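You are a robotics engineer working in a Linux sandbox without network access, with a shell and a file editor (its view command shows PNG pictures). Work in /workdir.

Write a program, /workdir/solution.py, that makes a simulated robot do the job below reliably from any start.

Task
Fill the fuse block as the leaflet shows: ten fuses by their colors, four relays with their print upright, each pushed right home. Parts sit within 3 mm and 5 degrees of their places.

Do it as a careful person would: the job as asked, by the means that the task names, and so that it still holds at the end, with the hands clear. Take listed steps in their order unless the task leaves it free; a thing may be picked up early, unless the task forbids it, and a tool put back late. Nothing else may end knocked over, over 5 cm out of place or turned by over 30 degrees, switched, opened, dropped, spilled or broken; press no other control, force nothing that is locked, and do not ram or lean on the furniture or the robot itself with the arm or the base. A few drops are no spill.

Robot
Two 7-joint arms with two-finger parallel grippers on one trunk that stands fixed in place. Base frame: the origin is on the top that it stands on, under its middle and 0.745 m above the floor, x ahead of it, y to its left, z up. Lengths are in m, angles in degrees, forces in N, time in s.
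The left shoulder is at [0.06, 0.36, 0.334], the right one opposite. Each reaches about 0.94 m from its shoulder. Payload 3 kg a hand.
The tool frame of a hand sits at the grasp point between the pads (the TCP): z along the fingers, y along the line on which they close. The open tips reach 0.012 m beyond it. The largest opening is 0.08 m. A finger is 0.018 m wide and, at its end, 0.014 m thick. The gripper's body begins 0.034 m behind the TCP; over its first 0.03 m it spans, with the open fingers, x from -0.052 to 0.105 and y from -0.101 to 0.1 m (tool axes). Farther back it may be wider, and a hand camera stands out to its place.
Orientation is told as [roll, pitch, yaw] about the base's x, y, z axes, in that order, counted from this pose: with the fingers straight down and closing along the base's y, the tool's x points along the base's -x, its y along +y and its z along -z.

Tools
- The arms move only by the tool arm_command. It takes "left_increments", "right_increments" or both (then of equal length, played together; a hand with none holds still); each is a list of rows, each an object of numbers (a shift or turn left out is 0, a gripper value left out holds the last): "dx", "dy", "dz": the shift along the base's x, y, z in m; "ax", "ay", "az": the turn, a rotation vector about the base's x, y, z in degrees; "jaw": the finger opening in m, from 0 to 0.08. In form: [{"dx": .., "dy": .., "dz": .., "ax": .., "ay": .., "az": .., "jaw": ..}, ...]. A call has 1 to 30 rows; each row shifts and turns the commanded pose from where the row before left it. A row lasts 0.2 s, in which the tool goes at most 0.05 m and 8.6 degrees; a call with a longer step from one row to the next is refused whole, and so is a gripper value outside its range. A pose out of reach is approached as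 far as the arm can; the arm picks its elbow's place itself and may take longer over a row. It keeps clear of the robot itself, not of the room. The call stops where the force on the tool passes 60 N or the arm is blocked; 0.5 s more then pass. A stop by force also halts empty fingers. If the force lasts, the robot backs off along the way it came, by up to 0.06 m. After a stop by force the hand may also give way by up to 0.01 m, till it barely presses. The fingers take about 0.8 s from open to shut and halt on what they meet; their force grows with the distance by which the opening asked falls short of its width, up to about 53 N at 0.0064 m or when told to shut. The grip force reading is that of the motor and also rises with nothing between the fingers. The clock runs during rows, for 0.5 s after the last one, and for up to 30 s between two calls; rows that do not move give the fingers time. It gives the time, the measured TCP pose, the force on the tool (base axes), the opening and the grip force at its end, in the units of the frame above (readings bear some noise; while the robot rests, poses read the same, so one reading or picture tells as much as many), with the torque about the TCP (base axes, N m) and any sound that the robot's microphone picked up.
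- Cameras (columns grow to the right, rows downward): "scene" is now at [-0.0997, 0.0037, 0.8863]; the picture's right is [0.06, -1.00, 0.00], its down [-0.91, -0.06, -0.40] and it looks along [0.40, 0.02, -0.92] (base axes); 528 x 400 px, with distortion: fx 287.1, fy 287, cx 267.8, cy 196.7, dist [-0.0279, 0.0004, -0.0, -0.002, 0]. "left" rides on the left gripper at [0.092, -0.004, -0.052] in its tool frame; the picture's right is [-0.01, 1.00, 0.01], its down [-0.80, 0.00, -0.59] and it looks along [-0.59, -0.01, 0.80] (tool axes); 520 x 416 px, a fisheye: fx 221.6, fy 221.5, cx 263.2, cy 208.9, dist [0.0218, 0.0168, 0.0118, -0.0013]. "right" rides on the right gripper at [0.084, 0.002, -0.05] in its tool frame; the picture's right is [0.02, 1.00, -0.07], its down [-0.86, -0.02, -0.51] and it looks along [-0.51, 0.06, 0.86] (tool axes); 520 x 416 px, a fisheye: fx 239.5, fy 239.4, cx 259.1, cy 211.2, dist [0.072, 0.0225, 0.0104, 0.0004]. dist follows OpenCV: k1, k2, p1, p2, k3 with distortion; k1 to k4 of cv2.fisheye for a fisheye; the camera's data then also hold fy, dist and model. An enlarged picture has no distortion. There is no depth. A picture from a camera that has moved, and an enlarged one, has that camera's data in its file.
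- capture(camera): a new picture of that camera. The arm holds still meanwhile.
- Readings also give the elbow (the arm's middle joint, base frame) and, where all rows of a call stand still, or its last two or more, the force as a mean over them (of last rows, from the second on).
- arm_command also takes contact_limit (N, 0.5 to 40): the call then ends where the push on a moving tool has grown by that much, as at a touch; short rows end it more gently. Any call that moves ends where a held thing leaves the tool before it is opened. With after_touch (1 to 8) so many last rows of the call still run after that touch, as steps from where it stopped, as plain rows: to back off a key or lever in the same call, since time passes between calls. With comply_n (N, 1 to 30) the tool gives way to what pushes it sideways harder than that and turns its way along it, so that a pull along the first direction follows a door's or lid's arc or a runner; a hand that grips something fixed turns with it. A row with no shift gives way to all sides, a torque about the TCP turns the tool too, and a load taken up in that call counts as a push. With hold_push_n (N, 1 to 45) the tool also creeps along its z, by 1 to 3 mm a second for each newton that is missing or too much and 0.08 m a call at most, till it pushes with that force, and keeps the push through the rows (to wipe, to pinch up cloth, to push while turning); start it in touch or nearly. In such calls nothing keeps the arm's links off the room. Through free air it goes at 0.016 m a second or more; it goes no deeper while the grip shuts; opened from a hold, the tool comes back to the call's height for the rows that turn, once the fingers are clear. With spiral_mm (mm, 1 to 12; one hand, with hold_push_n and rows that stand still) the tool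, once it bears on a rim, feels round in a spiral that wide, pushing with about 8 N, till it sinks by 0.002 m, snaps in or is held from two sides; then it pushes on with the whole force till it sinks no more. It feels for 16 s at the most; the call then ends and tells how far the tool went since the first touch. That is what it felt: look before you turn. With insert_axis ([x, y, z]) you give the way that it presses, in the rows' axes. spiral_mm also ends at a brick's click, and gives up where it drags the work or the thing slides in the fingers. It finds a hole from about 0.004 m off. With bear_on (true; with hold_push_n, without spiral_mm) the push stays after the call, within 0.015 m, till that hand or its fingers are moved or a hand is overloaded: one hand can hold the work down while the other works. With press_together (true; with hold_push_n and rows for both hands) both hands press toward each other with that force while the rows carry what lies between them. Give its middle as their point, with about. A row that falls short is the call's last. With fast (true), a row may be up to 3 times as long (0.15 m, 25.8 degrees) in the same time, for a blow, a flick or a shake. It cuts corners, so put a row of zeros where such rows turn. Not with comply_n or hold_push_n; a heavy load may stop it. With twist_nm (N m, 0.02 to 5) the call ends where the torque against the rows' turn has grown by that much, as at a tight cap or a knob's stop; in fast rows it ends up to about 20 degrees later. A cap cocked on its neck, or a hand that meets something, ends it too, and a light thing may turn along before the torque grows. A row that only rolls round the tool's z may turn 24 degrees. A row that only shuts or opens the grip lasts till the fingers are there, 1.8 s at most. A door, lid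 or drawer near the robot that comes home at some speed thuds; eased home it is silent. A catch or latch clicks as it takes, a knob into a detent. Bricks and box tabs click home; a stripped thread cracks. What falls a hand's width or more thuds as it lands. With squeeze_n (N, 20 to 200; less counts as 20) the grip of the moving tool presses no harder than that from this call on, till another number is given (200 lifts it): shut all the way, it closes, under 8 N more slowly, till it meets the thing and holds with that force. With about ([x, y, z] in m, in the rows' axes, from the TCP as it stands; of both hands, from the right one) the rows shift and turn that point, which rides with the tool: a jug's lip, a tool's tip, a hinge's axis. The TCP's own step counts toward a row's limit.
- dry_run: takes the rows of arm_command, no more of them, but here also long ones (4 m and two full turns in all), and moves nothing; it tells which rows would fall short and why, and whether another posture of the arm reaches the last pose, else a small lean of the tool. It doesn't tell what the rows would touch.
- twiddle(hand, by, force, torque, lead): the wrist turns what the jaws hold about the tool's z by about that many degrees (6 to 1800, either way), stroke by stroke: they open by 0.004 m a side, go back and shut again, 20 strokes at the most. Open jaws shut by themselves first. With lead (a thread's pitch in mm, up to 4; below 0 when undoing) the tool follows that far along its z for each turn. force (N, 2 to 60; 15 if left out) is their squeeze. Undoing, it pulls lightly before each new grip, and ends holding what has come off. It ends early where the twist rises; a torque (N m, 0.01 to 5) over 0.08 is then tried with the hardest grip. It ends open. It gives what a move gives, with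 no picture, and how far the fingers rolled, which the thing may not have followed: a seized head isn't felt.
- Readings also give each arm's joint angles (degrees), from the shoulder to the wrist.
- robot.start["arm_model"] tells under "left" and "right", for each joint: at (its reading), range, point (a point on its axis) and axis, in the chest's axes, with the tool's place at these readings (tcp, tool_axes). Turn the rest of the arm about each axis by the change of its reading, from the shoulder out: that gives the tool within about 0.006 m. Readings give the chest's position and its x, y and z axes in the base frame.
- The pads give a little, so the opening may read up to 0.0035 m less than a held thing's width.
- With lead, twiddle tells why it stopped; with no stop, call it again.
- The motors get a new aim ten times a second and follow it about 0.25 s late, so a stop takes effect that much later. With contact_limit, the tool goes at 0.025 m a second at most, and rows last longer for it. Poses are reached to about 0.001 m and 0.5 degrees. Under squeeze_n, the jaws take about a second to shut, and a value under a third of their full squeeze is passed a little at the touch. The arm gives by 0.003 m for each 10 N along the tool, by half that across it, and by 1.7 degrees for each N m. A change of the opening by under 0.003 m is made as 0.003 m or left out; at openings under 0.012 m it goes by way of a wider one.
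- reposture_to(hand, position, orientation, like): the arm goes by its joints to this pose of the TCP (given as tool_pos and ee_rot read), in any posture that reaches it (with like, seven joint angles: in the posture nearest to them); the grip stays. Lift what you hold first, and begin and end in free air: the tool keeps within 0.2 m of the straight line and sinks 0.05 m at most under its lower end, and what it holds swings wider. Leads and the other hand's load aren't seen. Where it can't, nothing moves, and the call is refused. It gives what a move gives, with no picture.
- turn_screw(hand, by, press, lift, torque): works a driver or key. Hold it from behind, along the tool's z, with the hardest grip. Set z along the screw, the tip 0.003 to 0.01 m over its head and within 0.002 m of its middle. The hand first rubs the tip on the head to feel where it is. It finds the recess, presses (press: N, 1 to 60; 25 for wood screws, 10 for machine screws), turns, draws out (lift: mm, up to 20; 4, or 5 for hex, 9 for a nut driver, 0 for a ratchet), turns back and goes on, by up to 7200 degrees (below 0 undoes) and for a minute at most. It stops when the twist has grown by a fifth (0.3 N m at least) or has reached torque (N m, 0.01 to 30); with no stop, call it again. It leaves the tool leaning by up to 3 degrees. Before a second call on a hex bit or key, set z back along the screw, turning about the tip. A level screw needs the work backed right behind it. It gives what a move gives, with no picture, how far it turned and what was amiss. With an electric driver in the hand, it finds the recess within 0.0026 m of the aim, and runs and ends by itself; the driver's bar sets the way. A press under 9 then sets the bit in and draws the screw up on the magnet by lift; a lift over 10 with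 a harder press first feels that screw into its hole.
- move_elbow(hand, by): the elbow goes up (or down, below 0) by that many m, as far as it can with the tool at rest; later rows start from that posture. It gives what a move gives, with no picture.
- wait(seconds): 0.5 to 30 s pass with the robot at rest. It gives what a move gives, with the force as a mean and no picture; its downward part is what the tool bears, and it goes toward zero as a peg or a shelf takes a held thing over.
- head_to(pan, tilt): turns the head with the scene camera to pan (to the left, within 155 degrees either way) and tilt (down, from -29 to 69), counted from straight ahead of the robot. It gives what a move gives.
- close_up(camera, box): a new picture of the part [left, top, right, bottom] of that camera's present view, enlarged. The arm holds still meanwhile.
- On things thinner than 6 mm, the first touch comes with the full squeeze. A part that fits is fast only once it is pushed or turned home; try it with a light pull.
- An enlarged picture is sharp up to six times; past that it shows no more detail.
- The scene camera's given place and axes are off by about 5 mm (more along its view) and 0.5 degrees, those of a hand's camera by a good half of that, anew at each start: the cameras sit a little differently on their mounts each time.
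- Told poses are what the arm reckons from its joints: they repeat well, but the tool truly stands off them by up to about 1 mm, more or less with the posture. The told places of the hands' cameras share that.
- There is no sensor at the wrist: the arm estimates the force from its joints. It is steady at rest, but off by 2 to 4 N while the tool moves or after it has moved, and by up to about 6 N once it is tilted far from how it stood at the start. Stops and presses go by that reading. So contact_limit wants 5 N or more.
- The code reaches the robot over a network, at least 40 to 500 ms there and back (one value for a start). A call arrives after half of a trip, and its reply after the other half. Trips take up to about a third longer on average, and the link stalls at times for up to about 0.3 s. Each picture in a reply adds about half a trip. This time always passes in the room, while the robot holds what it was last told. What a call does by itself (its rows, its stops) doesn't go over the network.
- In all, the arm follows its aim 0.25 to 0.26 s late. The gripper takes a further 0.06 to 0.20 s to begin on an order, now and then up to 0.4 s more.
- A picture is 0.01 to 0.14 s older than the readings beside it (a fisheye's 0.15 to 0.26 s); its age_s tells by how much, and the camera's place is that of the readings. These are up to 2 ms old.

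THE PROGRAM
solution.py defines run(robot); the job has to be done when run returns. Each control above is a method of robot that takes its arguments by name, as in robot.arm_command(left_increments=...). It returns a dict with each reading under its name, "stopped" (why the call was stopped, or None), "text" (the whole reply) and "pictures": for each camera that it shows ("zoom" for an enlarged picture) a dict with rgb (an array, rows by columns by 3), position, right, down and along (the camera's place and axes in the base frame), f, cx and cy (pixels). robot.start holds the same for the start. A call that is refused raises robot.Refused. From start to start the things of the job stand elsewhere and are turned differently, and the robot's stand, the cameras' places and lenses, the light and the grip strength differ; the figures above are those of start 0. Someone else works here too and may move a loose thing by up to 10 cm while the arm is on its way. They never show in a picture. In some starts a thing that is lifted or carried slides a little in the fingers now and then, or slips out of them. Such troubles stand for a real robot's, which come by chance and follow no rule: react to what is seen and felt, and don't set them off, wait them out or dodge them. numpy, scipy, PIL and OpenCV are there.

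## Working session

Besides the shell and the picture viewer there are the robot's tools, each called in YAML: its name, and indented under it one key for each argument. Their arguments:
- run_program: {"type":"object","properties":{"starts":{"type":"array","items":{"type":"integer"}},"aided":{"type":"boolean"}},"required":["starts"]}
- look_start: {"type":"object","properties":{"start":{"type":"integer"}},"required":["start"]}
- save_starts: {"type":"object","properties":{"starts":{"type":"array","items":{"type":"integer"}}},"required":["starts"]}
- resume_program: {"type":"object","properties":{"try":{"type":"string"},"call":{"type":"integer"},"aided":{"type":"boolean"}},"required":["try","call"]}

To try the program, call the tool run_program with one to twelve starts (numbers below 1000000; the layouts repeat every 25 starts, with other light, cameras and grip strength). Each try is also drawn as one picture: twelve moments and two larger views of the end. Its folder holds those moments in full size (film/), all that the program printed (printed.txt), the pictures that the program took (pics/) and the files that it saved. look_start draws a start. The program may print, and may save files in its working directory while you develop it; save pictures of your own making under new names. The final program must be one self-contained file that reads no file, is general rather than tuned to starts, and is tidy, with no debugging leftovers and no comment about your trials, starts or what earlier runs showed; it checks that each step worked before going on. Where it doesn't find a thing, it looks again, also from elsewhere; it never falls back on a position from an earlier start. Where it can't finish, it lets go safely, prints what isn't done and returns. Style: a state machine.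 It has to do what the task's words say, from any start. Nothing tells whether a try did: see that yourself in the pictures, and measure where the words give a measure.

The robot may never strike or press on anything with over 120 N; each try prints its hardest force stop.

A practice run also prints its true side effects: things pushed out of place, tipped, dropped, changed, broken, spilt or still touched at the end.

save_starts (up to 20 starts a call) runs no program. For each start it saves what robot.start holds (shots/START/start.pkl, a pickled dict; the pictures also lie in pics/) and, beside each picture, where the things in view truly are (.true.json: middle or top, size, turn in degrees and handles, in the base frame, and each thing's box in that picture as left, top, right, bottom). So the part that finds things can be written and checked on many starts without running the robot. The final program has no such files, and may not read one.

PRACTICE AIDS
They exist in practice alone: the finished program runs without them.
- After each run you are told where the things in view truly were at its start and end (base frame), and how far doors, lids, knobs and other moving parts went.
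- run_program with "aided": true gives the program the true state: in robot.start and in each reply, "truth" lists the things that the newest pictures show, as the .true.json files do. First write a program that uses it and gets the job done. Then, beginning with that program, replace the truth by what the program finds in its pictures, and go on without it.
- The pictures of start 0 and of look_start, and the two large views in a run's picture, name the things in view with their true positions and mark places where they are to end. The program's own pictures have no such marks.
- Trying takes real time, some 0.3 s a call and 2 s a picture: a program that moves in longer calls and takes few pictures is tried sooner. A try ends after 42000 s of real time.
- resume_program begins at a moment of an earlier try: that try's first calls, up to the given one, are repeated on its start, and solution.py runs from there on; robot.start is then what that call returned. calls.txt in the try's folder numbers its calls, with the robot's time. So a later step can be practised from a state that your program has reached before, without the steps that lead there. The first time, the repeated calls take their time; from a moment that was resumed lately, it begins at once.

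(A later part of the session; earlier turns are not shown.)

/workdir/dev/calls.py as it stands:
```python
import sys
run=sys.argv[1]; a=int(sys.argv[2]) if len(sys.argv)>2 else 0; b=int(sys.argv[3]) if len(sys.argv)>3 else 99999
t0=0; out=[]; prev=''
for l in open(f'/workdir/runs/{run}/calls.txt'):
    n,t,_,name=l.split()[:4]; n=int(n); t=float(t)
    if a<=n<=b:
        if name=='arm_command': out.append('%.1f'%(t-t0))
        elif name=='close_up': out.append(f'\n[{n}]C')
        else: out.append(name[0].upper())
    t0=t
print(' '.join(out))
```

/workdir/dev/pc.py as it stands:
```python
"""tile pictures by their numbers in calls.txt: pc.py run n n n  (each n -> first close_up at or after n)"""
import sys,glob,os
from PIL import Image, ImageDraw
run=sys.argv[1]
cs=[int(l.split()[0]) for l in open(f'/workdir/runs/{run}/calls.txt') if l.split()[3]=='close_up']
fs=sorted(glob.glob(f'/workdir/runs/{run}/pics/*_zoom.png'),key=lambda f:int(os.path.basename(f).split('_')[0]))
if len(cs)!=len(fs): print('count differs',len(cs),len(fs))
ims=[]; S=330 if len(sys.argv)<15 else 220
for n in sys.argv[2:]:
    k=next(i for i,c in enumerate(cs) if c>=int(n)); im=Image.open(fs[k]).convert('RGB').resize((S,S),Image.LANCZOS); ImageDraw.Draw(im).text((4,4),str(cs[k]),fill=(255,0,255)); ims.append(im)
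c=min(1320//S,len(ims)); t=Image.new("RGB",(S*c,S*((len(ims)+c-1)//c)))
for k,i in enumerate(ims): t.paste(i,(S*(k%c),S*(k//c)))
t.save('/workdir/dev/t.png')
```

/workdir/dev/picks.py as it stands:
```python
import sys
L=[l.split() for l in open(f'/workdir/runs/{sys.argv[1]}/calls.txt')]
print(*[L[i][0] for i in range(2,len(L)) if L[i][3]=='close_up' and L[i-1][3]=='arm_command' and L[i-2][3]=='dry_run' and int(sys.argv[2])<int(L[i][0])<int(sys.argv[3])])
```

View /workdir/dev/t.png

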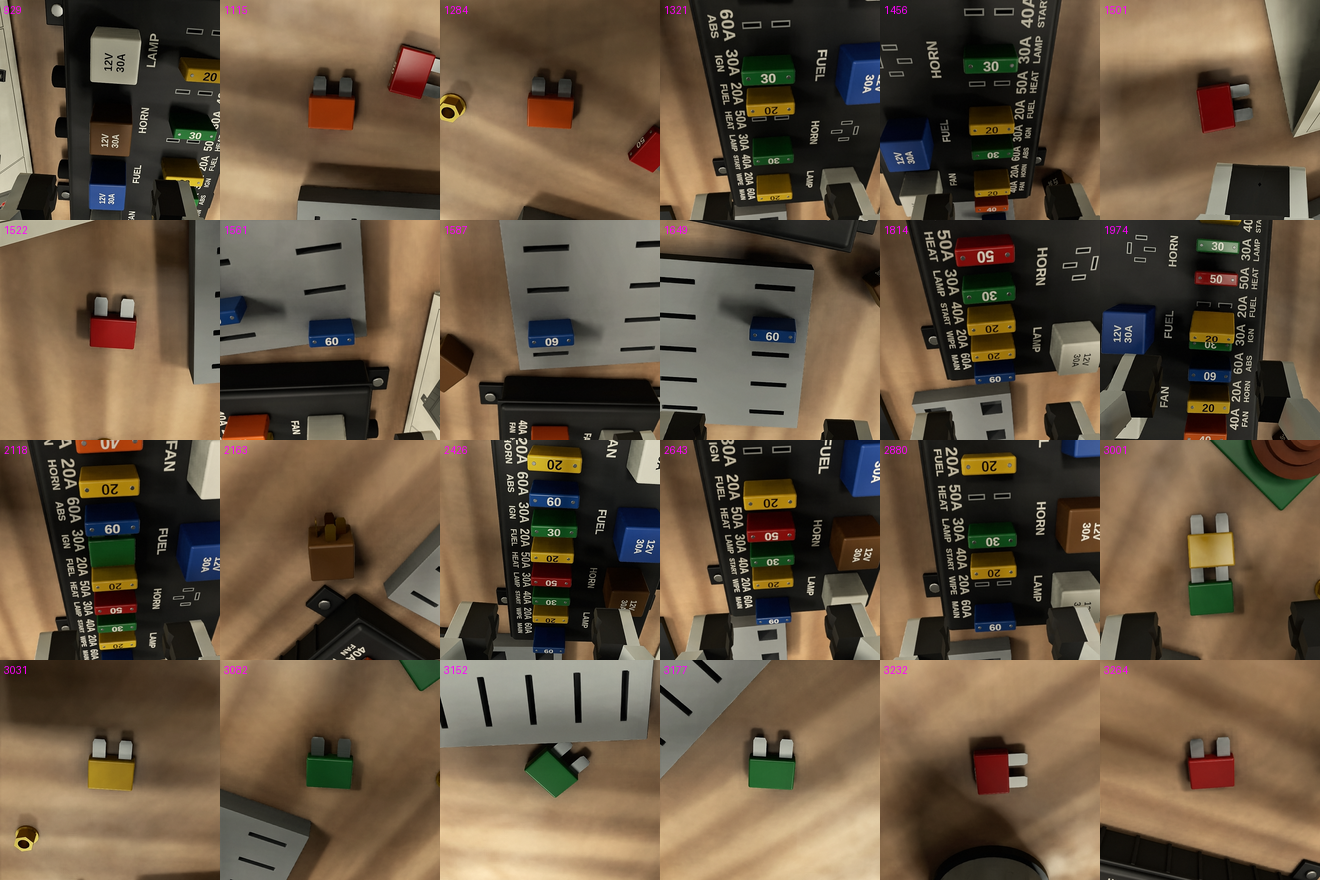

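```bash
cd /workdir; python dev/picks.py 045_start3011 170 3100; python dev/pc.py 045_start3011 $(python dev/picks.py 045_start3011 170 3100 | cut -d' ' -f1-18); for n in $(python dev/picks.py 045_start3011 170 3100 | cut -d' ' -f1-16); do python dev/calls.py 045_start3011 $n $((n+12)) | sed -n 2p; done
```

```text
423 452 602 627 646 666 684 705 842 864 881 907 931 952 971 992 1014 1034 1055 1926 2165 2187 2210 2231 2252 2277 2299 2425 2444 2583 2598 2614 2671 2691 2715 2737 2769 2808 2842 2869 2906 2925 2961 2986
[423]C 1.6 3.1 1.5 2.5 
[452]C 1.4 3.2 4.0 2.1 1.7 R 
[602]C 1.4 3.1 2.6 3.3 1.3 1.9 4.1 2.0 1.6 R R R
[627]C 1.4 3.2 2.3 3.2 1.3 1.5 4.1 1.5 1.6 R 
[646]C 1.4 3.0 2.3 3.3 1.4 1.5 4.2 1.5 1.6 R 
[666]C 1.4 3.1 4.2 2.2 1.6 R 
[684]C 1.4 3.0 2.3 3.4 1.4 1.5 4.2 1.5 1.6 R R R
[705]C 1.6 3.2 6.6 2.3 0.9 R 
[842]C 1.4 3.1 3.6 3.2 1.5 1.7 4.0 1.5 1.9 R R R
[864]C 1.8 3.0 4.1 2.1 2.0 R 
[881]C 1.4 3.1 2.3 3.4 1.3 1.9 4.1 2.0 2.0 R R R
[907]C 1.5 3.1 2.4 2.3 1.2 1.5 4.5 1.6 1.7 R R R
[931]C 1.4 3.1 2.1 2.1 1.5 1.5 3.9 1.5 1.5 R R R
[952]C 1.4 3.1 2.1 3.3 1.3 1.5 4.1 1.5 1.5 R 
[971]C 1.6 3.1 2.8 3.3 1.5 1.5 4.1 1.4 1.6 R 
[992]C 1.5 3.1 2.5 2.1 1.4 1.4 4.1 1.5 1.6 R R R
```

View /workdir/dev/t.png

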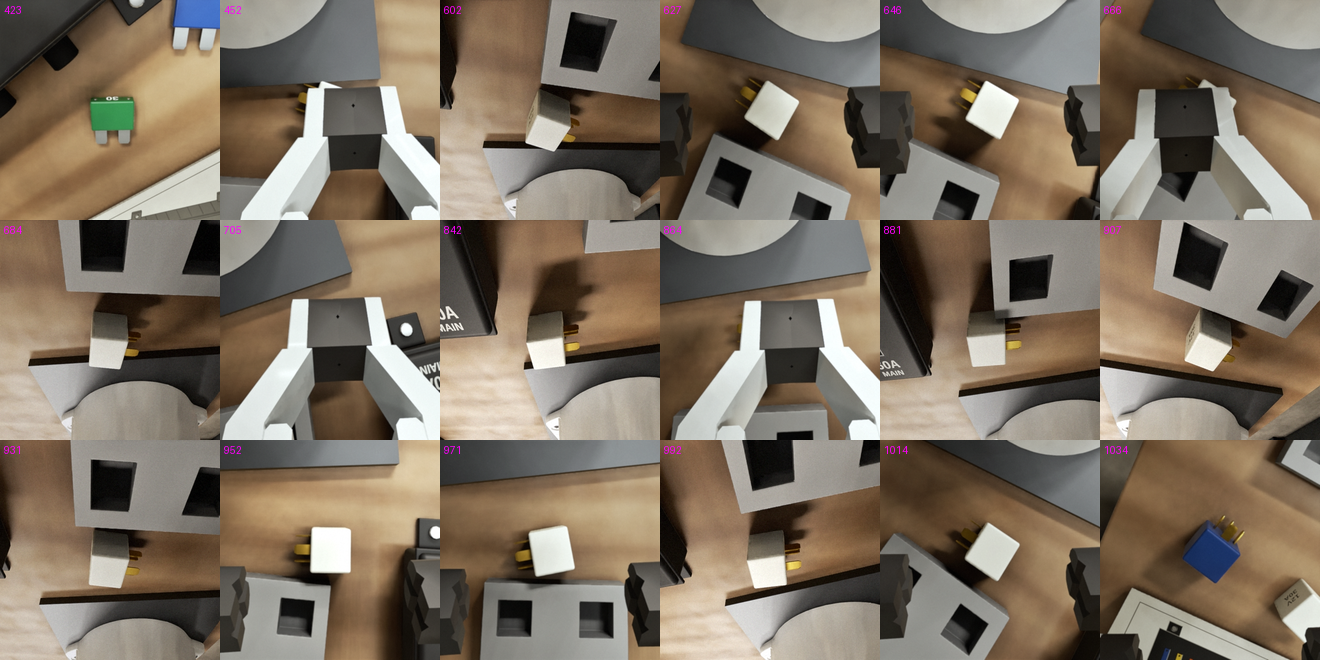

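```bash
cd /workdir/dev; wc -l src/*; cat src/j_job.py
```

```text
    81 src/a_geom.py
   172 src/b_arm.py
    60 src/c_cam.py
   287 src/d_rig.py
   201 src/e_block.py
   217 src/f_parts.py
   149 src/g_scene.py
   440 src/h_plan.py
   166 src/i_eyes.py
   443 src/j_job.py
  2216 total


# ---------------------------------------------------------------- the job

class State(Enum):
    FIND_LEAFLETS = auto()
    FIND_BLOCK = auto()
    READ_LEAFLET = auto()
    SURVEY = auto()
    CHOOSE = auto()
    DRAG = auto()
    PICK = auto()
    LAY = auto()
    HAND_OVER = auto()
    INSERT = auto()
    PRESS = auto()
    INSPECT = auto()
    RECOVER = auto()
    FINISH = auto()
    END = auto()


MOST_LOOKS, MOST_TRIES, MOST_PRESSES, MOST_TROUBLES, MOST_SECONDS = 4, 16, 3, 60, 9000
BAD_PICTURE = ValueError, IndexError, cv2.error  # how the numerics fail on a picture that shows nothing of use
GENTLY = 20  # squeeze in N for a part that the fingers may meet askew
LIGHT_PUSH, FIRM_PUSH = 20, 50  # N


class Job:
    """The state machine. Each state is the method of that name, and returns the next state."""

    def __init__(self, robot):
        self.rig = Rig(robot)
        self.sheets = []
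        self.scene = self.eyes = self.planner = None
        self.seat = self.aim_seat = self.part = self.plan = self.holder = self.grip = None
        self.looks = self.fumbles = self.troubles = 0

    def run(self):
        state = State.FIND_LEAFLETS
        while state is not State.END:
            log('==', state.name, self.seat or '')  # DEV
            try:
                state = getattr(self, state.name.lower())()
            except (Trouble, *BAD_PICTURE) as trouble:
                print(f"{state.name}: {trouble}")
                log('TROUBLE', state.name, trouble)  # DEV
                state = self.after_trouble(state)
            if state in (State.SURVEY, State.CHOOSE) and self.rig.now["time_s"] > MOST_SECONDS:
                state = State.FINISH

    def after_trouble(self, state):
        self.troubles += 1
        if state is State.FINISH:
            return State.END
        if state in (State.FIND_LEAFLETS, State.FIND_BLOCK, State.READ_LEAFLET):
            self.looks += 1
            return state if self.looks < 2 * MOST_LOOKS else State.FINISH
        return State.RECOVER if self.troubles < MOST_TROUBLES else State.FINISH

    def find_leaflets(self):
        """Look ahead from near the robot. The leaflets, and any wall that may stand behind them, bound the room to work in."""
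        rig, pictures = self.rig, []
        for hand in HANDS:
            raised = rig.pose(hand).shifted(UP * (0.38 - rig.pose(hand).p[2]))
            rig.slide(hand, raised)
            rig.slide(hand, raised.shifted(EX * min(0, 0.44 - raised.p[0])))
        rig.obstacles, rig.floor = TRUNK + [wall(0.56 * EX), Box(Pose([0.85, 0, 0.14]), np.array([0.37, 1.5, 0.16]))], 0.2
        for hand in HANDS:
            rig.park(OTHER[hand])
            rig.travel(hand, Pose([0.4, SIDE[hand] * (0.2, 0.3, 0.12)[self.looks % 3], 0.42], hand_axes(0, -25)))
            pictures.append(rig.capture(hand))
        self.sheets = sorted(spot_sheets(pictures, -0.005), key=lambda sheet: sheet.pose.p[1])
        if len(self.sheets) < (2 if self.looks < 2 else 1):
            raise Trouble("the leaflets weren't found")
        corners = np.vstack([sheet.part(0, 0, 1, 1) for sheet in self.sheets])
        walls = [wall(corners, yaw) for yaw in (-8, 0, 8)]
        rig.obstacles, rig.floor = TRUNK + [sheet.box for sheet in self.sheets] + walls, TRAVEL_HEIGHT
        self.looks = 0
        return State.FIND_BLOCK

    def find_block(self):
        """Find the block, and calibrate both cameras on its slots."""
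        rig, sightings = self.rig, []
        places = [sheet.pose.p[1] + shift for sheet in self.sheets for shift in (-0.05, -0.2, 0.1)]
        eye = np.array([0.38, places[self.looks % len(places)], 0.45])
        rig.park("left")
        rig.view("right", eye, eye - UP, 0)
        block = spot_block(rig.capture("right"))
        picture = rig.zoom("right", block.at(BLOCK_MIDDLE * [1, 1, 0] + grid((-0.19, 0.19), (-0.13, 0.13), [0])))
        block, slots, _ = match_slots(picture, block, 0.07)
        if len(slots) < 10:
            raise Trouble("the block wasn't found")
        for hand in ("right", "left"):
            rig.park(OTHER[hand])
            centre, whites = block.at(SLOT_MIDDLES.mean(0)), []
            for azimuth, tilt, yaw, distance in ((90, 40, 0, 0.2), (-90, 40, 0, 0.2), (0, 0, 0, 0.42),
                                                 (180, 25, 90, 0.2), (180, 15, 160, 0.25)):
                with suppress(NoWay):
                    rig.view(hand, orbit(centre, azimuth, tilt, distance), centre, -SIDE[hand] * yaw)
                    picture = rig.zoom(hand, block.at(SLOT_MIDDLES * 1.15))
                    _, slots, pixels = match_slots(picture, block)
                    if len(slots) >= 20:
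                        sightings.append((picture, slots, pixels))
                        whites.append(white_of_print(picture, block))
            if len(whites) < 2:
                raise Trouble(f"the {hand} camera doesn't make out the block's slots")
            rig.mount[hand].white = np.mean(whites, 0)
            block, misfit = calibrate(sightings, block, list(rig.mount.values()))
            log('CAL', len(whites), block.pose.p.round(4), block.table, block.scale, misfit, [(m.error.p.round(4), rotvec(m.error.R).round(2)) for m in rig.mount.values()])  # DEV
            if misfit > MM:
                raise Trouble("the views of the block don't agree")
        # Furniture may stand beside the table, so the arms don't swing far out either.
        rig.obstacles += [wall(np.array([block.pose.p + 0.75 * side * EY, 0.82 * side * EY]), 90 * side) for side in (1, -1)]
        self.scene = Scene(block, self.sheets)
        self.eyes, self.planner, self.looks = Eyes(rig, self.scene), Planner(rig, self.scene), 0
        return State.READ_LEAFLET

    def read_leaflet(self):
        rig = self.rig
        sheets = sorted(self.sheets, key=lambda sheet: abs(sheet.pose.p[1] - self.scene.block.pose.p[1]))
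        sheet = sheets[self.looks // 3 % len(sheets)]
        hand = "right" if sheet.pose.p[1] < 0 else "left"
        eye = sheet.part(0, 0, 1, 1).mean(0) + 0.36 * unit(sheet.pose.R @ [(0, 0.3, -0.3)[self.looks % 3], 0, 1] + 0.3 * UP)
        rig.park(OTHER[hand])
        rig.view(hand, eye, sheet.part(0, 0, 1, 0.4).mean(0), heading(sheet.pose.R[:, 0]) + 90)
        seats = read_plan(rig.zoom(hand, sheet.part(*PLAN_PANEL)), sheet)
        self.scene.seats, self.looks = read_steps(rig.zoom(hand, sheet.part(0, 0, 1.05, 1)), sheet, seats), 0
        log('SEATS', [(str(s)[:8], s.step) for s in self.scene.seats])  # DEV
        return State.SURVEY

    def survey(self):
        self.eyes.survey(self.looks)
        self.looks += 1
        if not self.scene.complete(surely=self.looks < 2) and self.looks < MOST_LOOKS:
            return State.SURVEY
        self.looks = 0
        return State.CHOOSE

    def choose(self):
        """Take the next seat in the leaflet's order and plan for its part. Parts that the block would shut in are moved first."""
        scene, matches = self.scene, self.scene.matches()
        seats = [seat for seat in scene.seats if seat in matches and seat.tries < MOST_TRIES]
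        if not seats:
            return State.INSPECT
        later = [] if any(seat.filled for seat in scene.seats) else seats[1:]
        early = next((seat for seat in later if seat.tries < 5 and self.planner.cramped(matches[seat])), None)
        self.seat = early or seats[0]
        self.seat.tries += 1
        self.part, self.plan = self.planner.fetch(matches[self.seat], None if early else self.seat)
        log('PLAN', self.seat, 'early' * bool(early), self.plan.job, self.plan.hand, '%.1f' % self.plan.cost, self.part.pose.p.round(3), np.round(self.plan.shift, 3))  # DEV
        if not self.plan:
            self.seat.tries += 2
            scene.remove(self.part)
            raise Trouble(f"there is no way to get the part for {self.seat}")
        return State.PICK if self.plan.grip else State.DRAG

    def go_above(self, plan):
        self.planner.failed.append(plan)
        self.rig.park(OTHER[plan.hand])
        self.rig.approach(plan.hand, plan.route(), plan.posture)
        self.rig.move(plan.hand, above(plan.tool), jaw=None if self.holder else plan.opening)

    def go_to_part(self):
        """Go above the chosen part and look at it. Returns the plan's tool pose, corrected, or None if the part isn't there."""
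        planned = self.part.pose
        self.go_above(self.plan)
        if self.eyes.confirm(self.plan.hand, self.part):
            return self.part.pose @ planned.inverse() @ self.plan.tool
        return None

    def lower(self, hand, tool, careful=0.045):
        """Go straight down, the last part by feel. Returns how far short of the pose the hand stopped."""
        rig = self.rig
        if rig.pose(hand).p[2] > tool.p[2] + careful:
            rig.move(hand, tool.shifted(careful * UP), 0.02)
        arrived = rig.slide(hand, tool, 4 * MM, contact_limit=9)
        if not (arrived or rig.now["stopped"] or rig.now[hand + "_ft_force"][2] > 5):
            raise NoWay(f"the {hand} hand can't get down there")
        return rig.pose(hand).p[2] - tool.p[2]

    def rise(self, hand):
        """Go up to travelling height, as far as the arm allows. An arm that is too near itself for that unfolds a little."""
        rig = self.rig
        for _ in range(3):
            target = above(rig.aim[hand])
            if rig.aim[hand].gap(target)[0] < MM or rig.slide(hand, target, 0.015):
                break
            outward = unit((rig.aim[hand].p - rig.chain[hand].point[0]) * [1, 1, 0])
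            rig.slide(hand, rig.aim[hand].shifted(0.012 * (outward + UP)), 6 * MM)
        if rig.aim[hand].gap(entry(hand, rig.aim[hand]))[0] > MM:
            rig.slide(hand, entry(hand, rig.aim[hand]))

    def holds(self, hand, grip):
        return abs(self.rig.opening(hand) + MM - grip_width(self.part.shape, grip)) < 3.5 * MM

    def let_go(self, hand, opening):
        """Open the fingers, lift them and feel that they are empty. A part that came along is taken down again."""
        rig, low = self.rig, self.rig.aim[hand]
        for wider in (0, 0.01, 0.02):
            rig.jaw(hand, min(opening + wider, 0.08))
            self.holder = None
            rig.move(hand, low.shifted(0.05 * UP), 0.015)
            rig.jaw(hand, 0, GENTLY)
            if rig.opening(hand) < 3 * MM:
                return
            self.lower(hand, low)
        raise Trouble(f"the {self.part.shape.name} clings to the fingers")

    def look_again(self, hand, pose):
        """Take the hand away, and see how the part lies that should be at pose now."""
        self.scene.remove(self.part)
        self.rise(hand)
        part = self.eyes.study(self.part.shape, pose)
        self.scene.add(part)
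        return State.CHOOSE if part and self.scene.sure(part) and self.scene.complete() else State.SURVEY

    def missed(self):
        """The chosen part wasn't where it had been seen."""
        self.scene.misses.append(self.part.pose.p)
        return self.look_again(self.plan.hand, self.part.pose)

    def bumped(self):
        """The fingers came down on something. The other hand, or the hand turned round, would fare no better."""
        self.planner.failed += [replace(self.plan, hand=hand, tool=self.plan.tool @ Pose(R=turn(UP, half)))
                                for hand in HANDS for half in (0, 180)]
        return self.look_again(self.plan.hand, self.part.pose)

    def drag(self):
        """Draw a part along the table, out of a tight place."""
        rig, plan, hand = self.rig, self.plan, self.plan.hand
        tool, reach = self.go_to_part(), (0 if plan.job == "pinch" else 6 * MM)
        if not tool:
            return self.missed()
        if abs(self.lower(hand, tool.shifted(-reach * UP)) - reach) > 4 * MM:
            return self.bumped()
        self.scene.remove(self.part)
        if plan.job == "pinch":
            rig.jaw(hand, 0, GENTLY)
            rig.slide(hand, rig.aim[hand].shifted(plan.shift + 2 * MM * UP), 4 * MM, contact_limit=15)
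            self.let_go(hand, plan.opening)
        else:
            rig.slide(hand, rig.aim[hand].shifted(plan.shift), 3 * MM, hold_push_n=8, insert_axis=[0, 0, -1])
        return self.look_again(hand, plan.goal)

    def pick(self):
        rig, hand, grip = self.rig, self.plan.hand, self.plan.grip
        tool = self.go_to_part()
        if not tool:
            return self.missed()
        if self.lower(hand, tool) > 2 * MM:
            return self.bumped()
        rig.jaw(hand, 0)
        if abs(grip.R[2, 1]) > 0.9:
            # Taken by its length, the part may have one pad between its pins.
            middle = np.clip(self.part.shape.half[2] - (rig.opening(hand) + MM) / 2, grip.p[2], 0)
            grip = Pose([*grip.p[:2], middle], grip.R)
        if not self.holds(hand, grip):
            rig.jaw(hand, self.plan.opening)
            return self.missed()
        self.aim_seat = self.scene.seat_for(self.part)
        self.scene.remove(self.part)
        self.holder, self.grip, self.fumbles = hand, grip, 0
        self.rise(hand)
        self.look_at_grip()
        return self.onward()

    def onward(self):
        use = grip_use(self.part.shape, self.grip) if self.plan.job == "fit" else "move"
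        return {"insert": State.INSERT, "give": State.HAND_OVER, "move": State.LAY}[use]

    def look_at_grip(self, hands=None):
        """See how the part sits in the fingers, and which way up its print is."""
        part, tool = self.part, self.rig.pose(self.holder)
        if not self.holds(self.holder, self.grip):
            raise Trouble(f"the {part.shape.name} has left the fingers")
        middle = (tool @ self.grip.inverse()).backed(5 * MM).p
        pictures = [self.eyes.close_up(hand, middle, 0.045) for hand in hands or [self.holder]]
        self.grip = self.eyes.grip_seen(self.holder, part.shape, self.grip, pictures)
        if part.shape.name == "relay" and (upright := upright_print(pictures, part.shape, tool @ self.grip.inverse())):
            self.grip, part.print_read = upright.inverse() @ tool, True

    def lay(self):
        hand = self.holder
        plan = self.planner.laying(hand, self.grip, self.part, self.aim_seat)
        if not plan:
            raise Trouble(f"there is no place to lay the {self.part.shape.name}")
        self.go_above(plan)
        if self.lower(hand, plan.tool, 0.035) > 7 * MM:
            raise Trouble("something lies where the part was to go")
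        self.let_go(hand, plan.opening)
        self.planner.failed.pop()
        if self.aim_seat:
            self.aim_seat.layings += 1
        return self.look_again(hand, plan.goal)

    def hand_over(self):
        """The other hand takes the part by its top."""
        rig, shape, giver, taker = self.rig, self.part.shape, self.holder, OTHER[self.holder]
        giving, taking = self.planner.meeting(giver, shape, self.grip)
        log('MEET %.1f %.1f' % (giving.cost, taking.cost), taking.tool.p)  # DEV
        rig.travel(giver, giving.tool, giving.posture)
        rig.travel(taker, taking.tool.backed(0.09), taking.posture)
        rig.move(taker, taking.tool.backed(0.035), jaw=0.045)
        self.look_at_grip(HANDS)
        if grip_use(shape, self.grip) != "give":
            raise Trouble(f"the {shape.name} has slid in the fingers")
        grip = taking_grip(shape, self.grip)
        tool = rig.pose(giver) @ self.grip.inverse() @ grip
        rig.move(taker, tool.backed(0.02), 0.01)
        rig.slide(taker, tool, 4 * MM, contact_limit=10)
        if rig.pose(taker).gap(tool)[0] > 3 * MM:
            raise Trouble("the hands met too soon")
        rig.jaw(taker, 0)
        if not self.holds(taker, grip):
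            raise Trouble(f"the {taker} hand missed the {shape.name}")
        self.holder, self.grip = taker, grip
        rig.jaw(giver, 0.045)
        rig.move(giver, rig.aim[giver].backed(0.09))
        return State.INSERT

    def insert(self):
        """Feel the pins into their slots, and push the part in till it stands firm.

        When a stiff part snaps, the flexed arm springs after it. The soft fingertips cushion that blow, but a grip
        doesn't; so the firm push is left to them."""
        rig, hand, part, seat = self.rig, self.holder, self.part, self.seat
        plan = self.planner.insertion(hand, self.grip, seat, part)
        if not plan or (part.shape.name == "relay" and not part.print_read):
            return State.LAY
        self.go_above(plan)
        pins, snaps = part.shape.pin_length, rig.snaps
        for spiral in (4, 3, 6):
            rig.move(hand, (plan.goal @ self.grip).shifted((pins + 0.03) * UP), 0.015)
            self.look_at_grip()
            if grip_use(part.shape, self.grip) != "insert":
                raise Trouble(f"the {part.shape.name} has slid in the fingers")
            tool = plan.goal @ self.grip
            if self.lower(hand, tool.shifted((pins + 2 * MM) * UP)) > 2 * MM:
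                raise Trouble(f"something is in the way over {seat}")
            rig.slide(hand, tool, 2 * MM, contact_limit=6)
            rig.slide(hand, rig.aim[hand], hold_push_n=14, spiral_mm=spiral, insert_axis=[0, 0, -1])
            log('ENTERED %.1f' % ((pins - rig.pose(hand).p[2] + tool.p[2]) / MM))  # DEV
            if rig.snaps > snaps or rig.pose(hand).p[2] - tool.p[2] < pins - 2.2 * MM:
                break
        else:
            raise Trouble(f"the {part.shape.name} won't go into its seat")
        if rig.snaps == snaps:
            rig.push(hand, LIGHT_PUSH)
        log('INSERTED', rig.snaps > snaps, ((rig.pose(hand).p - tool.p) @ tool.R / MM).round(1))  # DEV
        if rig.snaps == snaps and rig.has_play(hand):
            print(f"INSERT: the pins aren't in their slots, so the {part.shape.name} is laid down and taken anew")
            self.rise(hand)
            self.look_at_grip()
            return State.LAY
        rig.jaw(hand, plan.opening)
        self.holder, seat.filled, seat.snapped, seat.presses = None, True, rig.snaps > snaps, 0
        self.planner.forget()
        self.rise(hand)
        # A relay can snap in a little askew; a press on its top sets it flat.
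        return State.CHOOSE if seat.snapped and seat.kind == "fuse" else State.PRESS

    def press(self):
        """Feel with the shut fingertips that the part stands in its seat, and press it right home."""
        rig, seat = self.rig, self.seat
        seat.presses += 1
        plan = self.planner.pressing(seat)
        if not plan:
            raise Trouble(f"{seat} can't be reached")
        self.go_above(plan)
        snaps, beyond = rig.snaps, 7 * MM
        height = self.lower(plan.hand, plan.tool.shifted(-beyond * UP)) - beyond
        log('TOP %.1f' % (height / MM))  # DEV
        seat.filled = seat.snapped or -beyond / 2 < height < self.scene.shapes[seat.kind].pin_length - 2 * MM
        if seat.filled:
            rig.push(plan.hand, FIRM_PUSH)
        seat.snapped |= rig.snaps > snaps
        self.rise(plan.hand)
        self.planner.forget()
        if not seat.filled:
            raise Trouble(f"{seat} doesn't stand in its seat")
        return State.CHOOSE if seat.snapped else State.INSPECT

    def inspect(self):
        """Look whether each part that was put in is there and right home. One that stays jammed is to be taken anew."""
        scene, proud = self.scene, []
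        for side in (-1, 1):
            seats = [seat for seat in scene.seats if seat.filled and SEATS[seat.kind][seat.number][0] * side > 0]
            pictures = self.eyes.views_of(scene.block.at([0.056 * side, 0.028, 0.03]), reach=0.09) if seats else []
            for seat in seats:
                height, may_press = self.eyes.standing_out(seat, pictures), seat.presses < MOST_PRESSES
                seat.home = height < 2.5 * MM
                seat.filled = height < scene.shapes[seat.kind].pin_length - 1.5 * MM and (seat.home or seat.snapped or may_press)
                if not seat.filled:
                    raise Trouble(f"{seat} isn't in its seat")
                if may_press and not (seat.home and seat.snapped):
                    proud.append(seat)
        if proud:
            self.seat = proud[0]
            return State.PRESS
        return State.CHOOSE if any(seat.tries < MOST_TRIES for seat in scene.matches()) else State.FINISH

    def recover(self):
        """Get both hands up and apart. With a part in hand try once more, then lay it down; look for a part that is lost."""
        rig = self.rig
        if self.holder and not self.holds(self.holder, self.grip):
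            self.holder = None
        for hand in sorted(HANDS, key=lambda hand: hand == self.holder):
            rig.aim[hand] = rig.pose(hand)
            if hand != self.holder and rig.now[hand + "_finger_force"] > 10:
                rig.jaw(hand, min(rig.opening(hand) + 8 * MM, 0.08))
            if hand != self.holder and rig.pose(hand).gap(rig.pose(OTHER[hand]))[0] < 0.1:
                rig.move(hand, rig.aim[hand].backed(0.07))
            self.rise(hand)
        if self.holder:
            self.fumbles += 1
            return self.onward() if self.fumbles < 2 else State.LAY
        if self.seat and self.seat.filled and not (self.seat.snapped or self.seat.home) and self.seat.presses < MOST_PRESSES:
            return State.PRESS
        return State.CHOOSE if self.scene.complete(surely=True) else State.SURVEY

    def finish(self):
        """Let go, clear the hands and tell what isn't done."""
        rig = self.rig
        with suppress(Trouble):
            if self.holder:
                self.lower(self.holder, Pose([*rig.pose(self.holder).p[:2], 0], rig.pose(self.holder).R), 0.12)
                rig.jaw(self.holder, 0.05)
        for hand in HANDS:
            with suppress(Trouble):
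                self.rise(hand)
                rig.park(hand)
        if not self.scene or not self.scene.seats:
            print("Not done: nothing was put in, as the block or its leaflet wasn't made out.")
        elif missing := [str(seat) for seat in self.scene.seats if not (seat.filled and seat.home)]:
            print("Not done:", "; ".join(missing))
        else:
            print("Done: all fuses and relays are right home.")
        return State.END


def run(robot):
    Job(robot).run()
```

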